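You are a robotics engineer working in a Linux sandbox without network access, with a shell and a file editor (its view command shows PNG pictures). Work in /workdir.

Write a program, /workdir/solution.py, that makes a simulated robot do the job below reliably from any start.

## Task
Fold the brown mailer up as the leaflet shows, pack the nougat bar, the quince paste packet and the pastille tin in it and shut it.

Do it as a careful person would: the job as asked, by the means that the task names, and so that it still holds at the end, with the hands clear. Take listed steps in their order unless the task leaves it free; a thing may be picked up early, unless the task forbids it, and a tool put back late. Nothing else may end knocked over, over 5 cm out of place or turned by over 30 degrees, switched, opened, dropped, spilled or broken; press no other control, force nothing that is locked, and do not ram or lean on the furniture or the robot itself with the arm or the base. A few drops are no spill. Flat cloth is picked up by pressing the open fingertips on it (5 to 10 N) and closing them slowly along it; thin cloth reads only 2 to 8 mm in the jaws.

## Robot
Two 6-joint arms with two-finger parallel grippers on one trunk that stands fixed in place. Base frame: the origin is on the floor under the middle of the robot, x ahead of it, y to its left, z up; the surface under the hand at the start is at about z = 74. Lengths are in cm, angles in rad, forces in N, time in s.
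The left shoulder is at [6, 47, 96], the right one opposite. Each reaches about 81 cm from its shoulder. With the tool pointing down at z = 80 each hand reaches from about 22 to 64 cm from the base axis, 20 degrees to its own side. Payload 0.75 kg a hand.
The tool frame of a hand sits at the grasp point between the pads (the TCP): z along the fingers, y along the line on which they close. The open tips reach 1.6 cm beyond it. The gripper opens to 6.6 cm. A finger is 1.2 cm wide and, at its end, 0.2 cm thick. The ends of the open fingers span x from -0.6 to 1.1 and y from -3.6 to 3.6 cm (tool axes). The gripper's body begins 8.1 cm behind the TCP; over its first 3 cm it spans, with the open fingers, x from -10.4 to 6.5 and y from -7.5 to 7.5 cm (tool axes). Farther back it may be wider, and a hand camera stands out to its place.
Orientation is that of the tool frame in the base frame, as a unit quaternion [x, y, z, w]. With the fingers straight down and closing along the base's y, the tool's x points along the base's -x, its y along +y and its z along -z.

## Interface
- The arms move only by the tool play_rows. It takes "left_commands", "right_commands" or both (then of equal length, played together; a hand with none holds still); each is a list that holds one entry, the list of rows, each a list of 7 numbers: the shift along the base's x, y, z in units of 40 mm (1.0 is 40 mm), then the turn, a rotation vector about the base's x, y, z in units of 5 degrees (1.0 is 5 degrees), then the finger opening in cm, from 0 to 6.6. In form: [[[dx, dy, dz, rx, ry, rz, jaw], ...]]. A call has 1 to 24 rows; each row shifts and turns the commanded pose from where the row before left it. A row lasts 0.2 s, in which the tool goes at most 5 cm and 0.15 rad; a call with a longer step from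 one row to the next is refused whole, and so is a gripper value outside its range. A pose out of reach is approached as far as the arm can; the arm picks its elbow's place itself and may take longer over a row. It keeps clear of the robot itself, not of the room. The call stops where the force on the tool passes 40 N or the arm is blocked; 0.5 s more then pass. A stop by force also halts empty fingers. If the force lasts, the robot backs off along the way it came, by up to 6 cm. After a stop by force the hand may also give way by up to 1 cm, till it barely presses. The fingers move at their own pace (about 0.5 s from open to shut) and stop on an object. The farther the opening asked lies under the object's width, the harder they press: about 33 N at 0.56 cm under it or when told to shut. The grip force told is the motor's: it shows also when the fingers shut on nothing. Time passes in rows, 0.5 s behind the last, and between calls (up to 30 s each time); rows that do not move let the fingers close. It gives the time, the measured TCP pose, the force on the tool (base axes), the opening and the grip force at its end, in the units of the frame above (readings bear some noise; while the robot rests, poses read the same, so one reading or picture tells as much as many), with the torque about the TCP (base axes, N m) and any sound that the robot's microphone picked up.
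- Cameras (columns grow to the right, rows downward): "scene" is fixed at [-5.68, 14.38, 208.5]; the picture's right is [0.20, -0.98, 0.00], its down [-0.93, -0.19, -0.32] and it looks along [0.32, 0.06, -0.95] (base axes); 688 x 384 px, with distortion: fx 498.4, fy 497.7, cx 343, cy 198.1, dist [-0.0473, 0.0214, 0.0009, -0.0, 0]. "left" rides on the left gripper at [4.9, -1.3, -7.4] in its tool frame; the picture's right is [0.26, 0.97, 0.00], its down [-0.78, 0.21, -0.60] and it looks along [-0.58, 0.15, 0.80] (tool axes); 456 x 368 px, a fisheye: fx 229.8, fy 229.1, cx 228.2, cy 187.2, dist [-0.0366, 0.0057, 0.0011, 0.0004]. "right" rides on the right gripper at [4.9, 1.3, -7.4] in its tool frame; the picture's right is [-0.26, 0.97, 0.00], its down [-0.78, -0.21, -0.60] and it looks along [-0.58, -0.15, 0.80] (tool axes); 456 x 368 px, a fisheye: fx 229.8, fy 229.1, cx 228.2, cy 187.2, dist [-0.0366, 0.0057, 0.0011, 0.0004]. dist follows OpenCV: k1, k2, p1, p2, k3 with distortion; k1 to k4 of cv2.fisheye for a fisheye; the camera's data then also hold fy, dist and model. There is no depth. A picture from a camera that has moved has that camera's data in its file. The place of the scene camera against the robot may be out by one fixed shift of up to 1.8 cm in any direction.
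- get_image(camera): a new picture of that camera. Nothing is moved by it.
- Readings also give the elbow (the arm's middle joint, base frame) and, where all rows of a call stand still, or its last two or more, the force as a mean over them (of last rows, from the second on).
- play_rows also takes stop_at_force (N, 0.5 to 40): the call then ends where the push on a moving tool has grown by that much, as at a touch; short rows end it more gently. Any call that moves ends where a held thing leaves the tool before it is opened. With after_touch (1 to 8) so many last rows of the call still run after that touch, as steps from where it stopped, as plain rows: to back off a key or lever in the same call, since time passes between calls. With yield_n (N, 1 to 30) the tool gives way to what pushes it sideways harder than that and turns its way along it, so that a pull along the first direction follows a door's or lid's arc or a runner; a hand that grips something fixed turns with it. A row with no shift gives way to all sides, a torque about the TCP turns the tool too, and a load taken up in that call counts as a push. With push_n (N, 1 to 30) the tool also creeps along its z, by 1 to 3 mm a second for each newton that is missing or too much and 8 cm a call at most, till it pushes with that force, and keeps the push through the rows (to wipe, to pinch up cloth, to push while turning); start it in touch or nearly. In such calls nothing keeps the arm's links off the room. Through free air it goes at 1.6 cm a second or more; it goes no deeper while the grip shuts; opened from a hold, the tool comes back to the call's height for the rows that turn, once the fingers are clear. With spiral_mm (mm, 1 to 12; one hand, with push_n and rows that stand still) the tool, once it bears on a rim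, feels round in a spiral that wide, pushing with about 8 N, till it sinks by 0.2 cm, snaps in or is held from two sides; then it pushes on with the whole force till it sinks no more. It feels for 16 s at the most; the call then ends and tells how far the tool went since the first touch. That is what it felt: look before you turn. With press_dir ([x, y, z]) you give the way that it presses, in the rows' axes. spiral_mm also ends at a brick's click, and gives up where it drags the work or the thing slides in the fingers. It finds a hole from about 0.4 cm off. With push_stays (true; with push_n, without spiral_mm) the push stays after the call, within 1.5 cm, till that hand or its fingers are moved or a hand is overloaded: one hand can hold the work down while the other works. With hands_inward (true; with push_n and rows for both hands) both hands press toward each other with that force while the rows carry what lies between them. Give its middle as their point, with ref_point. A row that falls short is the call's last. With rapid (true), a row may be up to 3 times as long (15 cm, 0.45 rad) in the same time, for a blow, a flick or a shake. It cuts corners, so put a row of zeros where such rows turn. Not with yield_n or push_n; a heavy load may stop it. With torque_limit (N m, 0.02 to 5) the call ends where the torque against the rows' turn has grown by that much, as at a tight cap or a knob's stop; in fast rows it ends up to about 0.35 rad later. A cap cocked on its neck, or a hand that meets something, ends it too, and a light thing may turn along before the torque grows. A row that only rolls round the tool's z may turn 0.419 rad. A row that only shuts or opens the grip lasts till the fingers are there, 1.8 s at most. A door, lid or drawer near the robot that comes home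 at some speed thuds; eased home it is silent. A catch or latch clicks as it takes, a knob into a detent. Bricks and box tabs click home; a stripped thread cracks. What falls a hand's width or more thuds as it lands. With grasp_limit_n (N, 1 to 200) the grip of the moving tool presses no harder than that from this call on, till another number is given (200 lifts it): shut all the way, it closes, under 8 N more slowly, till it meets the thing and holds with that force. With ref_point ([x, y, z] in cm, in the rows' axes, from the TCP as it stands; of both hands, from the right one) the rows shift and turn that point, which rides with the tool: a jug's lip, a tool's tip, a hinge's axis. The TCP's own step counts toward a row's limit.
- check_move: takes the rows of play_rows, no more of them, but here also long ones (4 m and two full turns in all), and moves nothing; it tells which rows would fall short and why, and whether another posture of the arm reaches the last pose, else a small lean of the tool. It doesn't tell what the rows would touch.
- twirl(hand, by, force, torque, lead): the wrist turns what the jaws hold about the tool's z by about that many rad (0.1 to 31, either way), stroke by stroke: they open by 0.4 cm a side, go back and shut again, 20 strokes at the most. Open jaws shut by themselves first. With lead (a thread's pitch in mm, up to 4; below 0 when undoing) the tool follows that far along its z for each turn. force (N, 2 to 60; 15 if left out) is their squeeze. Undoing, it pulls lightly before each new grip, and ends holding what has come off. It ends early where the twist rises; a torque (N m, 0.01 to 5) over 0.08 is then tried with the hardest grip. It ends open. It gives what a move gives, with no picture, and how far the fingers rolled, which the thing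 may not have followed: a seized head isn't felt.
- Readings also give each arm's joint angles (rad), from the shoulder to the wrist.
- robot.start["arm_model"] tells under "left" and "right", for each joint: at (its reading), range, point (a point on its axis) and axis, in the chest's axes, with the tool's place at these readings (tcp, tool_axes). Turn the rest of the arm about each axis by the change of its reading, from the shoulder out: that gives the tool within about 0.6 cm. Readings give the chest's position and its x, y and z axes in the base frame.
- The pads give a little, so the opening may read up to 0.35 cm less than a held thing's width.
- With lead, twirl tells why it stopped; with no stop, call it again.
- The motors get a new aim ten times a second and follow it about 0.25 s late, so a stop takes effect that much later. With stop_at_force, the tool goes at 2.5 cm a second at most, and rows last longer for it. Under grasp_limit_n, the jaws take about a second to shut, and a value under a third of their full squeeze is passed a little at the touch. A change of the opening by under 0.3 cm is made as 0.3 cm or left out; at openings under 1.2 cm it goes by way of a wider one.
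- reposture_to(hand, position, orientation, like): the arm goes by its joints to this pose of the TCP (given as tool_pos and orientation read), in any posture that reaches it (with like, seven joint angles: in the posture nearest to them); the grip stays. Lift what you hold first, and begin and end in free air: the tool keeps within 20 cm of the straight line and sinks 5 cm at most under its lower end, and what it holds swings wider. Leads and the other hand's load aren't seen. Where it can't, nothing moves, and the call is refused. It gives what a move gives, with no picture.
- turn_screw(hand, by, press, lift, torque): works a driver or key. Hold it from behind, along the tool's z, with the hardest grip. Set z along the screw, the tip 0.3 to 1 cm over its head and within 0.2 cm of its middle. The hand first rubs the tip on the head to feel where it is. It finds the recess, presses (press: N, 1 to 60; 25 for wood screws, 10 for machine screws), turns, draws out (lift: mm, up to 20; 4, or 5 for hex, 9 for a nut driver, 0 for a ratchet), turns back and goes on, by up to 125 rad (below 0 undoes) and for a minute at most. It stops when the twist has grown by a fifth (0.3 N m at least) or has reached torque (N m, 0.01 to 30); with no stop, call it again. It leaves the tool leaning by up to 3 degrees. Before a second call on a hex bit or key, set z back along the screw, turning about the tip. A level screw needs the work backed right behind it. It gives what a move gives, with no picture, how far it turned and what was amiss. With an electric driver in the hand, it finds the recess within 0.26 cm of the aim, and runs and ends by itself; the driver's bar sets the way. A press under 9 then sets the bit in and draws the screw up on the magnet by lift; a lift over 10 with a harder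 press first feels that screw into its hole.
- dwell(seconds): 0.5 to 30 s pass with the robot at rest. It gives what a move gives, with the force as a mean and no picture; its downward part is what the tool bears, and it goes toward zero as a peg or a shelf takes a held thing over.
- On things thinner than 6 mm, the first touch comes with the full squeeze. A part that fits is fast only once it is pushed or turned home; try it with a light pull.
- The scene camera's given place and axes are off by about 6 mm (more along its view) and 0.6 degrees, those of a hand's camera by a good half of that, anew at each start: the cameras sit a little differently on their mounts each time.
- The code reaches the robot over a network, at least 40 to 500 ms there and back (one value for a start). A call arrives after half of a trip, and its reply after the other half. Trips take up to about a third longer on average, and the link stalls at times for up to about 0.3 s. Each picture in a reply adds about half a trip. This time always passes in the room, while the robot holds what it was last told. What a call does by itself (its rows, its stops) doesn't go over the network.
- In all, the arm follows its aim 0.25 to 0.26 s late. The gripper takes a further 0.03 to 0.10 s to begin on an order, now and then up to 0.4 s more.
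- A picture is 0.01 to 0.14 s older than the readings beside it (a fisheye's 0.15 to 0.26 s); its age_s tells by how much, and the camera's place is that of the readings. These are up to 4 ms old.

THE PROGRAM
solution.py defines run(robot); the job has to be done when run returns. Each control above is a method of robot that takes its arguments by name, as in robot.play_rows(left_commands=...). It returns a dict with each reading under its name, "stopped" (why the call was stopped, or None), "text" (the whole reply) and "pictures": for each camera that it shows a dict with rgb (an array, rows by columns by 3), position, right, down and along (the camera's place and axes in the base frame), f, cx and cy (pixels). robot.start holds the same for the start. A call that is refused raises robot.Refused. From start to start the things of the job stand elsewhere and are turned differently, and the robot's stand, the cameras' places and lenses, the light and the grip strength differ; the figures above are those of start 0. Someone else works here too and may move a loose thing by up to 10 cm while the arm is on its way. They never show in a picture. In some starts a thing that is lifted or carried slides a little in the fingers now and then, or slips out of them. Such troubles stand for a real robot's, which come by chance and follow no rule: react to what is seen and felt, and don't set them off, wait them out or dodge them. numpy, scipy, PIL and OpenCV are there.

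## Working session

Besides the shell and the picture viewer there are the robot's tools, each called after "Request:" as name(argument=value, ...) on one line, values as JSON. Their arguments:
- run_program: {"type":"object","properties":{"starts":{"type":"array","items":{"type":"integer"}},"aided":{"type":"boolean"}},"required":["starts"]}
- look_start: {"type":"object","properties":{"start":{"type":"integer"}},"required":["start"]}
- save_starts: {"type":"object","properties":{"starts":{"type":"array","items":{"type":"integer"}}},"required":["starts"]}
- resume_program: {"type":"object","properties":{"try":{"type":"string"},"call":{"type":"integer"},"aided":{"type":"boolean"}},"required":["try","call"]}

Start 0 reads:
time_s: 0.0
left_tool_pos: [34.78, 43.17, 105.74]
left_orientation: [0.001, 1.0, 0.0, -0.003]
left_force: [0.9, -0.3, -0.6]
left_torque: [0.0, -0.01, 0.0]
left_opening: 6.61
left_grasp_force: 0.0
left_joint angles: [0.131, -0.223, 0.0, 1.822, 0.0, 1.55, 0.129]
left_elbow: [5.2, 47.1, 126.59]
right_tool_pos: [28.77, 2.89, 94.38]
right_orientation: [-0.001, 1.0, -0.007, -0.002]
right_force: [0.1, 0.0, -0.5]
right_torque: [-0.02, 0.02, -0.02]
right_opening: 6.61
right_grasp_force: 0.0
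right_joint angles: [1.143, 0.77, 0.0, 0.77, 0.0, 1.618, 1.14]
right_elbow: [16.41, -24.1, 113.4]
chest position: [-0.01, -0.0, 96.01]
chest axes: [[1.0, 0.0, 0.0], [0.0, 1.0, 0.0], [0.0, 0.0, 1.0]]
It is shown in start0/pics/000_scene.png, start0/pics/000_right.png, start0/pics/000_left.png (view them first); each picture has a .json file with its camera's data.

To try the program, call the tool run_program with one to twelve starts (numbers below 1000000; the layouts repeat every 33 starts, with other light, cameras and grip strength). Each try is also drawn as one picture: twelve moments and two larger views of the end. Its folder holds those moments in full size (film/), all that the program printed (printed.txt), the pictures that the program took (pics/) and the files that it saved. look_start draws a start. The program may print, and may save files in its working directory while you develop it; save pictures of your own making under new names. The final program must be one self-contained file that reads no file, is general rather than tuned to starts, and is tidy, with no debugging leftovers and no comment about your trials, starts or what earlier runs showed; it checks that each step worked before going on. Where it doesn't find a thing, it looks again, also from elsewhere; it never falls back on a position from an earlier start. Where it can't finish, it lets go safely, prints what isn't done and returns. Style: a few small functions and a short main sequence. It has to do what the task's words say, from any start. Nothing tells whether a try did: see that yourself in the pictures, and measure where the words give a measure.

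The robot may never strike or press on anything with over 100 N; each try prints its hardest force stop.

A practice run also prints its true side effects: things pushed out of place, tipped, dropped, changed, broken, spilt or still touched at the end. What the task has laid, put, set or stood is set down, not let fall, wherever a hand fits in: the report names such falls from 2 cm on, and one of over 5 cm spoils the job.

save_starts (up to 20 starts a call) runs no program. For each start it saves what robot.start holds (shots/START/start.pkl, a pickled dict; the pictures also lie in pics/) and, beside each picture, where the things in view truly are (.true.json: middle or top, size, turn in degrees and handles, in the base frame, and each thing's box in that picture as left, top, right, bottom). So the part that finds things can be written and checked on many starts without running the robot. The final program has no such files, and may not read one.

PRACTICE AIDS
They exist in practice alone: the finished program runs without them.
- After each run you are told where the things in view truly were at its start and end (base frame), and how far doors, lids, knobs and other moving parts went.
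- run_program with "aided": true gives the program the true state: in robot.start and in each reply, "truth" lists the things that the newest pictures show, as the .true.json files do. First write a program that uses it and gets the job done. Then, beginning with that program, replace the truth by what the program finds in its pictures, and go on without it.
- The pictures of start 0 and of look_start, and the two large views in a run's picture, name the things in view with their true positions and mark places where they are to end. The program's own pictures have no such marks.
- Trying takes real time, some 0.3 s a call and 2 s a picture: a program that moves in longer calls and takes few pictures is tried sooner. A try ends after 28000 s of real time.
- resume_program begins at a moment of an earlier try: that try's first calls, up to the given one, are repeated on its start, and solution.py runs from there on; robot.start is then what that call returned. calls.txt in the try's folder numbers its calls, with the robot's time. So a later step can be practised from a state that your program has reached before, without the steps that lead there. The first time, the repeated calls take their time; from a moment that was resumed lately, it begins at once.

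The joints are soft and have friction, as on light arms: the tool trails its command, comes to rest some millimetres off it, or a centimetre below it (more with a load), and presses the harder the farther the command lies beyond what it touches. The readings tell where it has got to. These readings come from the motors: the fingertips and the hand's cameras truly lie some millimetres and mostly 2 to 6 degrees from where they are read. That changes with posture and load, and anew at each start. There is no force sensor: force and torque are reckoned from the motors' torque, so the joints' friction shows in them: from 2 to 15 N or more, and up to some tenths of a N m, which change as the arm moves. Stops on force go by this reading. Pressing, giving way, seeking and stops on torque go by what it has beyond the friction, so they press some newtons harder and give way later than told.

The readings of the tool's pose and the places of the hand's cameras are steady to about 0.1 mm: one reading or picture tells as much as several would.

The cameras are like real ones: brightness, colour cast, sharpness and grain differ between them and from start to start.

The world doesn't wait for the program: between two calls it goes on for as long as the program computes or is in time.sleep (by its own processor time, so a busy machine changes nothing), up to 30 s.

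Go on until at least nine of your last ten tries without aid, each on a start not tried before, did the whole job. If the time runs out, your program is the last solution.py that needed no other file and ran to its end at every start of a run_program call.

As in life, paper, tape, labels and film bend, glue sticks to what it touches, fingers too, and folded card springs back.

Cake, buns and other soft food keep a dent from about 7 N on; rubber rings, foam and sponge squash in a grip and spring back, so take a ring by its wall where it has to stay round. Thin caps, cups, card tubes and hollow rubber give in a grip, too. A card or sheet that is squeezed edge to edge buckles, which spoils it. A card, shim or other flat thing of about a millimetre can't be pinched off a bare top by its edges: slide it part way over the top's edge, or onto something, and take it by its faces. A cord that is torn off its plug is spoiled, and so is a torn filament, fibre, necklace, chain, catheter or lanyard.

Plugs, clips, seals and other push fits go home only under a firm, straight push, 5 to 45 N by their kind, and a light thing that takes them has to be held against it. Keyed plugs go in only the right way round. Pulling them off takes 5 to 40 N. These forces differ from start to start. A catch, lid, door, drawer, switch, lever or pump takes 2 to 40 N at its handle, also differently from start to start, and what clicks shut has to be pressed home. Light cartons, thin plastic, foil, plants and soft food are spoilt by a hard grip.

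```bash
cd /workdir && ls -laR . | head -50 && cat start0/pics/*.json; nproc; free -g; python3 -V
```

```text
.:
total 16
drwxr-xr-x  4 agent agent 4096 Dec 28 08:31 .
drwxr-xr-x 22 root  root  4096 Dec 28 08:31 ..
drwxr-xr-x  2 agent agent 4096 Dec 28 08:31 pics
drwxr-xr-x  3 agent agent 4096 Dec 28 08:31 start0

./pics:
total 8
drwxr-xr-x 2 agent agent 4096 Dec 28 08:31 .
drwxr-xr-x 4 agent agent 4096 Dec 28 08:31 ..

./start0:
total 12
drwxr-xr-x 3 agent agent 4096 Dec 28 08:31 .
drwxr-xr-x 4 agent agent 4096 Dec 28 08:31 ..
drwxr-xr-x 2 agent agent 4096 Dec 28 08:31 pics

./start0/pics:
total 912
drwxr-xr-x 2 agent agent   4096 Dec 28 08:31 .
drwxr-xr-x 3 agent agent   4096 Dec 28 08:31 ..
-rw-r--r-- 1 agent agent    271 Jan  1  1970 000_left.json
-rw-r--r-- 1 agent agent 265712 Jan  1  1970 000_left.png
-rw-r--r-- 1 agent agent    272 Jan  1  1970 000_right.json
-rw-r--r-- 1 agent agent 268828 Jan  1  1970 000_right.png
-rw-r--r-- 1 agent agent    271 Jan  1  1970 000_scene.json
-rw-r--r-- 1 agent agent 374603 Jan  1  1970 000_scene.png
{"position": [29.99, 42.0, 113.31], "right": [-0.2555, 0.9668, 0.0027], "down": [0.7793, 0.2043, 0.5925], "along": [0.5723, 0.1534, -0.8056], "f": 229.8, "cx": 228.2, "cy": 187.2, "fy": 229.1, "dist": [-0.0366, 0.0057, 0.0011, 0.0004], "model": "fisheye", "age_s": 0.188}{"position": [23.98, 4.27, 101.72], "right": [0.2537, 0.9672, -0.0143], "down": [0.7795, -0.1957, 0.595], "along": [0.5727, -0.1621, -0.8035], "f": 229.8, "cx": 228.2, "cy": 187.2, "fy": 229.1, "dist": [-0.0366, 0.0057, 0.0011, 0.0004], "model": "fisheye", "age_s": 0.174}{"position": [-5.68, 14.38, 208.5], "right": [0.2002, -0.9798, 0.0], "down": [-0.9272, -0.1894, -0.3233], "along": [0.3167, 0.0647, -0.9463], "f": 498.4, "cx": 343.0, "cy": 198.1, "fy": 497.7, "dist":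 [-0.0473, 0.0214, 0.0009, -0.0, 0], "model": "radial", "age_s": 0.092}2
               total        used        free      shared  buff/cache   available
Mem:               3           0           3           0           0           3
Swap:              0           0           0
Python 3.13.15
```

View /workdir/start0/pics/000_scene.png

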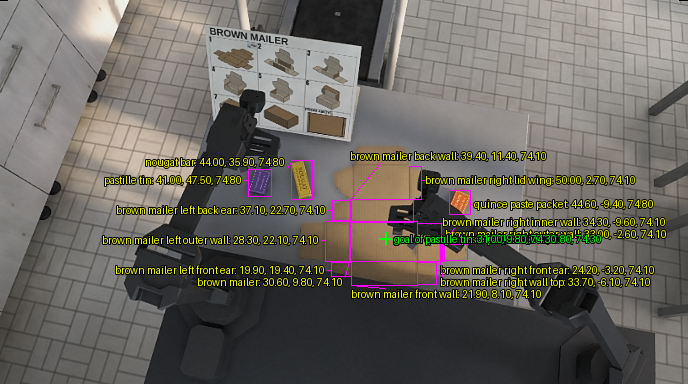

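View /workdir/start0/pics/000_right.png

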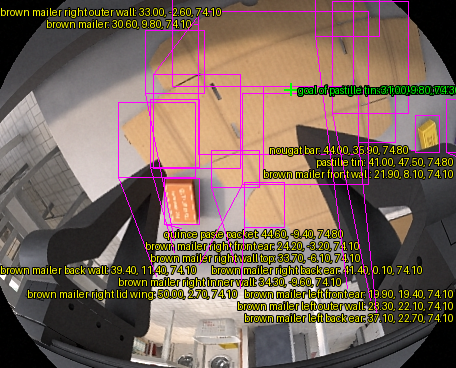

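View /workdir/start0/pics/000_left.png

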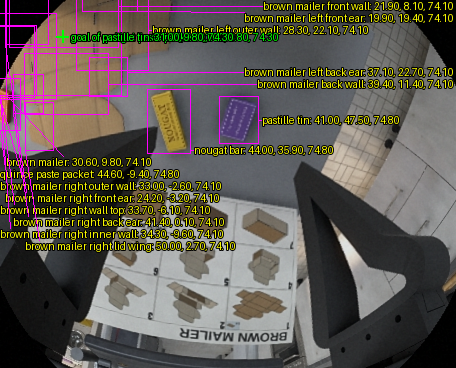

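Request:
save_starts(starts=[0,1,2,3,4,5,6,7,8,9,10,11,12,13,14,15,16,17,18,19])

```text
shots/0: start.pkl, pics/000_scene.true.json, pics/000_right.true.json, pics/000_left.true.json
shots/1: start.pkl, pics/000_scene.true.json, pics/000_right.true.json, pics/000_left.true.json
shots/2: start.pkl, pics/000_scene.true.json, pics/000_right.true.json, pics/000_left.true.json
shots/3: start.pkl, pics/000_scene.true.json, pics/000_right.true.json, pics/000_left.true.json
shots/4: start.pkl, pics/000_scene.true.json, pics/000_right.true.json, pics/000_left.true.json
shots/5: start.pkl, pics/000_scene.true.json, pics/000_right.true.json, pics/000_left.true.json
shots/6: start.pkl, pics/000_scene.true.json, pics/000_right.true.json, pics/000_left.true.json
shots/7: start.pkl, pics/000_scene.true.json, pics/000_right.true.json, pics/000_left.true.json
shots/8: start.pkl, pics/000_scene.true.json, pics/000_right.true.json, pics/000_left.true.json
shots/9: start.pkl, pics/000_scene.true.json, pics/000_right.true.json, pics/000_left.true.json
shots/10: start.pkl, pics/000_scene.true.json, pics/000_right.true.json, pics/000_left.true.json
shots/11: start.pkl, pics/000_scene.true.json, pics/000_right.true.json, pics/000_left.true.json
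shots/12: start.pkl, pics/000_scene.true.json, pics/000_right.true.json, pics/000_left.true.json
shots/13: start.pkl, pics/000_scene.true.json, pics/000_right.true.json, pics/000_left.true.json
shots/14: start.pkl, pics/000_scene.true.json, pics/000_right.true.json, pics/000_left.true.json
shots/15: start.pkl, pics/000_scene.true.json, pics/000_right.true.json, pics/000_left.true.json
shots/16: start.pkl, pics/000_scene.true.json, pics/000_right.true.json, pics/000_left.true.json
shots/17: start.pkl, pics/000_scene.true.json, pics/000_right.true.json, pics/000_left.true.json
shots/18: start.pkl, pics/000_scene.true.json, pics/000_right.true.json, pics/000_left.true.json
shots/19: start.pkl, pics/000_scene.true.json, pics/000_right.true.json, pics/000_left.true.json
```

Request:
save_starts(starts=[20,21,22,23,24,25,26,27,28,29,30,31,32])

```text
shots/20: start.pkl, pics/000_scene.true.json, pics/000_right.true.json, pics/000_left.true.json
shots/21: start.pkl, pics/000_scene.true.json, pics/000_right.true.json, pics/000_left.true.json
shots/22: start.pkl, pics/000_scene.true.json, pics/000_right.true.json, pics/000_left.true.json
shots/23: start.pkl, pics/000_scene.true.json, pics/000_right.true.json, pics/000_left.true.json
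shots/24: start.pkl, pics/000_scene.true.json, pics/000_right.true.json, pics/000_left.true.json
shots/25: start.pkl, pics/000_scene.true.json, pics/000_right.true.json, pics/000_left.true.json
shots/26: start.pkl, pics/000_scene.true.json, pics/000_right.true.json, pics/000_left.true.json
shots/27: start.pkl, pics/000_scene.true.json, pics/000_right.true.json, pics/000_left.true.json
shots/28: start.pkl, pics/000_scene.true.json, pics/000_right.true.json, pics/000_left.true.json
shots/29: start.pkl, pics/000_scene.true.json, pics/000_right.true.json, pics/000_left.true.json
shots/30: start.pkl, pics/000_scene.true.json, pics/000_right.true.json, pics/000_left.true.json
shots/31: start.pkl, pics/000_scene.true.json, pics/000_right.true.json, pics/000_left.true.json
shots/32: start.pkl, pics/000_scene.true.json, pics/000_right.true.json, pics/000_left.true.json
```

```bash
cd /workdir && ls shots/0 shots/0/pics; cat shots/0/pics/000_scene.true.json; echo; python3 -c "
import pickle
s=pickle.load(open('shots/0/start.pkl','rb'))
for k,v in s.items():
    if k=='pictures':
        for c,p in v.items(): print(c,{a:(b if a!='rgb' else b.shape) for a,b in p.items()})
    else: print(k,v)
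"; pip list 2>/dev/null
```

```text
shots/0:
pics
start.pkl

shots/0/pics:
000_left.json
000_left.png
000_left.true.json
000_right.json
000_right.png
000_right.true.json
000_scene.json
000_scene.png
000_scene.true.json
{"time_s": 0.0, "things": [{"name": "brown mailer", "centre": [30.6, 9.8, 74.1], "size": [18.6, 11.3, 0.3], "yaw": -79.0, "tilt": 0, "foot_top_z": [74.0, 74.3], "box": [349, 221, 417, 261]}, {"name": "nougat bar", "centre": [44.0, 35.9, 74.8], "size": [11.0, 3.6, 1.6], "yaw": -155.0, "tilt": 0, "foot_top_z": [74.0, 75.6], "box": [291, 160, 312, 199]}, {"name": "brown mailer inside", "top": [31.0, 9.8, 74.3], "size": [14.2, 8.6], "yaw": -79.0}, {"name": "quince paste packet", "centre": [44.6, -9.4, 74.8], "size": [8.5, 4.5, 1.6], "yaw": -15.0, "tilt": 0, "foot_top_z": [74.0, 75.6], "box": [449, 190, 470, 214]}, {"name": "pastille tin", "centre": [41.0, 47.5, 74.8], "size": [7.2, 4.8, 1.6], "yaw": -3.0, "tilt": 0, "foot_top_z": [74.0, 75.6], "box": [248, 169, 271, 196]}, {"name": "brown mailer right outer wall", "centre": [33.0, -2.6, 74.1], "moves": "turns", "axis": [-0.98, -0.19, 0.0], "pivot": [32.4, 0.6, 74.1], "now": -0.0, "shut_open": [90.0, 0.0], "box": [417, 223, 441, 261]}, {"name": "brown mailer right front ear", "centre": [24.2, -3.2, 74.1], "handles": [[24.9, -5.0, 74.1]], "moves": "turns", "axis": [-0.98, -0.19, 0.0], "pivot": [23.5, -0.7, 74.1], "now": -0.0, "shut_open": [90.0, 0.0], "box": [417, 262, 436, 284]}, {"name": "brown mailer front wall", "centre": [21.9, 8.1, 74.1], "moves": "turns", "axis": [-0.19, 0.98, 0.0], "pivot": [25.1, 8.7, 74.1], "now": 0.0, "shut_open": [90.0, 0.0], "box": [351, 261, 417, 285]}, {"name": "brown mailer right wall top", "centre": [33.7, -6.1, 74.1], "moves": "turns", "axis": [-0.98, -0.19, 0.0], "pivot": [33.6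, -5.8, 74.1], "now": 0.0, "shut_open": [90.0, 0.0], "box": [440, 243, 444, 261]}, {"name": "brown mailer right back ear", "centre": [41.4, 0.1, 74.1], "handles": [[41.4, -1.9, 74.1]], "moves": "turns", "axis": [-0.98, -0.19, 0.0], "pivot": [41.1, 2.6, 74.1], "now": 0.0, "shut_open": [90.0, 0.0]}, {"name": "brown mailer right inner wall", "centre": [34.3, -9.6, 74.1], "handles": [[34.8, -12.0, 74.1]], "moves": "turns", "axis": [-0.98, -0.19, 0.0], "pivot": [33.7, -6.4, 74.1], "now": 0.0, "shut_open": [90.0, 0.0], "box": [442, 244, 467, 260]}, {"name": "brown mailer back wall", "centre": [39.4, 11.4, 74.1], "moves": "turns", "axis": [0.19, -0.98, 0.0], "pivot": [36.2, 10.8, 74.1], "now": -0.0, "shut_open": [90.0, 0.0], "box": [350, 199, 413, 222]}, {"name": "brown mailer left front ear", "centre": [19.9, 19.4, 74.1], "handles": [[19.9, 21.4, 74.1]], "moves": "turns", "axis": [0.98, 0.19, 0.0], "pivot": [20.2, 16.9, 74.1], "now": -0.0, "shut_open": [90.0, 0.0], "box": [331, 262, 351, 276]}, {"name": "brown mailer left outer wall", "centre": [28.3, 22.1, 74.1], "moves": "turns", "axis": [0.98, 0.19, 0.0], "pivot": [28.9, 18.9, 74.1], "now": -0.0, "shut_open": [90.0, 0.0], "box": [325, 221, 350, 261]}, {"name": "brown mailer right lid wing", "centre": [50.0, 2.7, 74.1], "handles": [[51.5, 0.5, 74.1]], "moves": "turns", "axis": [-0.98, -0.19, 0.0], "pivot": [49.4, 5.0, 74.1], "now": 0.0, "shut_open": [90.0, 0.0], "box": [409, 166, 421, 199]}, {"name": "brown mailer left back ear", "centre": [37.1, 22.7, 74.1], "handles": [[36.4, 24.5, 74.1]], "moves": "turns", "axis": [0.98, 0.19, 0.0], "pivot": [37.8, 20.3, 74.1], "now": 0.0, "shut_open": [90.0, 0.0], "box": [332, 200, 351, 220]}]}
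stopped None
text time_s: 0.0
left_tool_pos: [34.78, 43.17, 105.74]
left_orientation: [0.001, 1.0, 0.0, -0.003]
left_force: [0.9, -0.3, -0.6]
left_torque: [0.0, -0.01, 0.0]
left_opening: 6.61
left_grasp_force: 0.0
left_joint angles: [0.131, -0.223, 0.0, 1.822, 0.0, 1.55, 0.129]
left_elbow: [5.2, 47.1, 126.59]
right_tool_pos: [28.77, 2.89, 94.38]
right_orientation: [-0.001, 1.0, -0.007, -0.002]
right_force: [0.1, 0.0, -0.5]
right_torque: [-0.02, 0.02, -0.02]
right_opening: 6.61
right_grasp_force: 0.0
right_joint angles: [1.143, 0.77, 0.0, 0.77, 0.0, 1.618, 1.14]
right_elbow: [16.41, -24.1, 113.4]
chest position: [-0.01, -0.0, 96.01]
chest axes: [[1.0, 0.0, 0.0], [0.0, 1.0, 0.0], [0.0, 0.0, 1.0]]
time_s 0.0
left_tool_pos [34.78, 43.17, 105.74]
left_orientation [0.001, 1.0, 0.0, -0.003]
left_force [0.9, -0.3, -0.6]
left_torque [0.0, -0.01, 0.0]
left_opening 6.61
left_grasp_force 0.0
left_joint angles [0.131, -0.223, 0.0, 1.822, 0.0, 1.55, 0.129]
left_elbow [5.2, 47.1, 126.59]
right_tool_pos [28.77, 2.89, 94.38]
right_orientation [-0.001, 1.0, -0.007, -0.002]
right_force [0.1, 0.0, -0.5]
right_torque [-0.02, 0.02, -0.02]
right_opening 6.61
right_grasp_force 0.0
right_joint angles [1.143, 0.77, 0.0, 0.77, 0.0, 1.618, 1.14]
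right_elbow [16.41, -24.1, 113.4]
chest position [-0.01, -0.0, 96.01]
chest axes [[1.0, 0.0, 0.0], [0.0, 1.0, 0.0], [0.0, 0.0, 1.0]]
scene {'position': array([ -5.68,  14.38, 208.5 ]), 'right': array([ 0.2002, -0.9798,  0.    ]), 'down': array([-0.9272, -0.1894, -0.3233]), 'along': array([ 0.3167,  0.0647, -0.9463]), 'f': 498.4, 'cx': 343.0, 'cy': 198.1, 'fy': 497.7, 'dist': array([-0.0473,  0.0214,  0.0009, -0.    ,  0.    ]), 'model': 'radial', 'age_s': 0.092, 'rgb': (384, 688, 3)}
right {'position': array([ 23.98,   4.27, 101.72]), 'right': array([ 0.2537,  0.9672, -0.0143]), 'down': array([ 0.7795, -0.1957,  0.595 ]), 'along': array([ 0.5727, -0.1621, -0.8035]), 'f': 229.8, 'cx': 228.2, 'cy': 187.2, 'fy': 229.1, 'dist': array([-0.0366,  0.0057,  0.0011,  0.0004]), 'model': 'fisheye', 'age_s': 0.174, 'rgb': (368, 456, 3)}
left {'position': array([ 29.99,  42.  , 113.31]), 'right': array([-0.2555,  0.9668,  0.0027]), 'down': array([0.7793, 0.2043, 0.5925]), 'along': array([ 0.5723,  0.1534, -0.8056]), 'f': 229.8, 'cx': 228.2, 'cy': 187.2, 'fy': 229.1, 'dist': array([-0.0366,  0.0057,  0.0011,  0.0004]), 'model': 'fisheye', 'age_s': 0.188, 'rgb': (368, 456, 3)}
arm_model {'left': {'at': [0.13142, -0.2227, 0.0, 1.8216, 0.00035, 1.54985, 0.12933], 'range': [[-3.05433, 3.05433], [-1.81514, 1.22173], [0.0, 0.0], [0.03491, 3.10669], [-3.05433, 3.05433], [-1.8326, 2.19911], [-3.05433, 3.05433]], 'point': [[6.0, 47.0, -4.8], [6.0, 47.0, 0.0], [6.0, 47.0, 0.0], [5.19, 47.11, 30.57], [25.01, 44.49, 30.02], [34.92, 43.18, 29.74], [34.84, 43.18, 19.26]], 'axis': [[0.0, 0.0, -1.0], [0.1311, 0.9914, 0.0], [0.0, 0.0, 0.0], [0.1311, 0.9914, 0.0], [-0.991, 0.131, 0.0279], [0.1311, 0.9914, -0.0003], [0.007, -0.0006, 1.0]], 'slides': [False, False, False, False, False, False, False], 'tcp':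 [34.78, 43.19, 9.76], 'tool_axes': [[-1.0, 0.0012, 0.0062], [0.0012, 1.0, 0.0006], [-0.0062, 0.0006, -1.0]]}, 'right': {'at': [1.14267, 0.76899, 0.0, 0.77056, 0.00035, 1.6174, 1.14005], 'range': [[-3.05433, 3.05433], [-1.81514, 1.22173], [0.0, 0.0], [0.03491, 3.10669], [-3.05433, 3.05433], [-1.8326, 2.19911], [-3.05433, 3.05433]], 'point': [[6.0, -47.0, -4.81], [6.0, -47.0, 0.0], [6.0, -47.0, 0.0], [16.44, -24.13, 17.42], [24.73, -5.94, 18.04], [28.88, 3.15, 18.36], [28.81, 3.01, 7.88]], 'axis': [[0.0, 0.0, 1.0], [-0.9098, 0.4151, 0.0], [0.0, 0.0, 0.0], [-0.9098, 0.4151, 0.0], [0.4149, 0.9093, 0.0313], [-0.9098, 0.4151, 0.0003], [-0.0066, -0.0139, -0.9999]], 'slides': [False, False, False, False, False, False, False], 'tcp': [28.76, 2.88, -1.62], 'tool_axes': [[-1.0, -0.0018, 0.0059], [-0.0019, 0.9999, -0.0139], [-0.0059, -0.0139, -0.9999]]}}
```

```bash
cd /workdir && mkdir -p tmp && python3 -c "
import cv2, numpy as np
im=cv2.imread('shots/0/pics/000_scene.png')
cv2.imwrite('tmp/a.png',cv2.resize(im[10:320,180:520],None,fx=4,fy=4,interpolation=cv2.INTER_CUBIC))
ims=[cv2.imread(f'shots/{i}/pics/000_scene.png') for i in range(33)]
for k in range(4):
    g=ims[k*9:k*9+9]
    while len(g)<9: g.append(np.zeros_like(g[0]))
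    cv2.imwrite(f'tmp/m{k}.png',np.vstack([np.hstack(g[r*3:r*3+3]) for r in range(3)]))
a=cv2.imread('shots/0/pics/000_left.png');b=cv2.imread('shots/0/pics/000_right.png')
cv2.imwrite('tmp/b.png',cv2.resize(np.hstack([a,b])[::-1,::-1],None,fx=2,fy=2,interpolation=cv2.INTER_CUBIC))
"; python3 -c "import scipy,cv2,PIL,numpy;print(scipy.__version__,cv2.__version__,numpy.__version__)"; python3 -c "import matplotlib"; python3 -c "import mujoco"
```

```text
1.16.1 4.12.0 2.3.5Traceback (most recent call last):
  File "<string>", line 1, in <module>
    import matplotlib
ModuleNotFoundError: No module named 'matplotlib'
```

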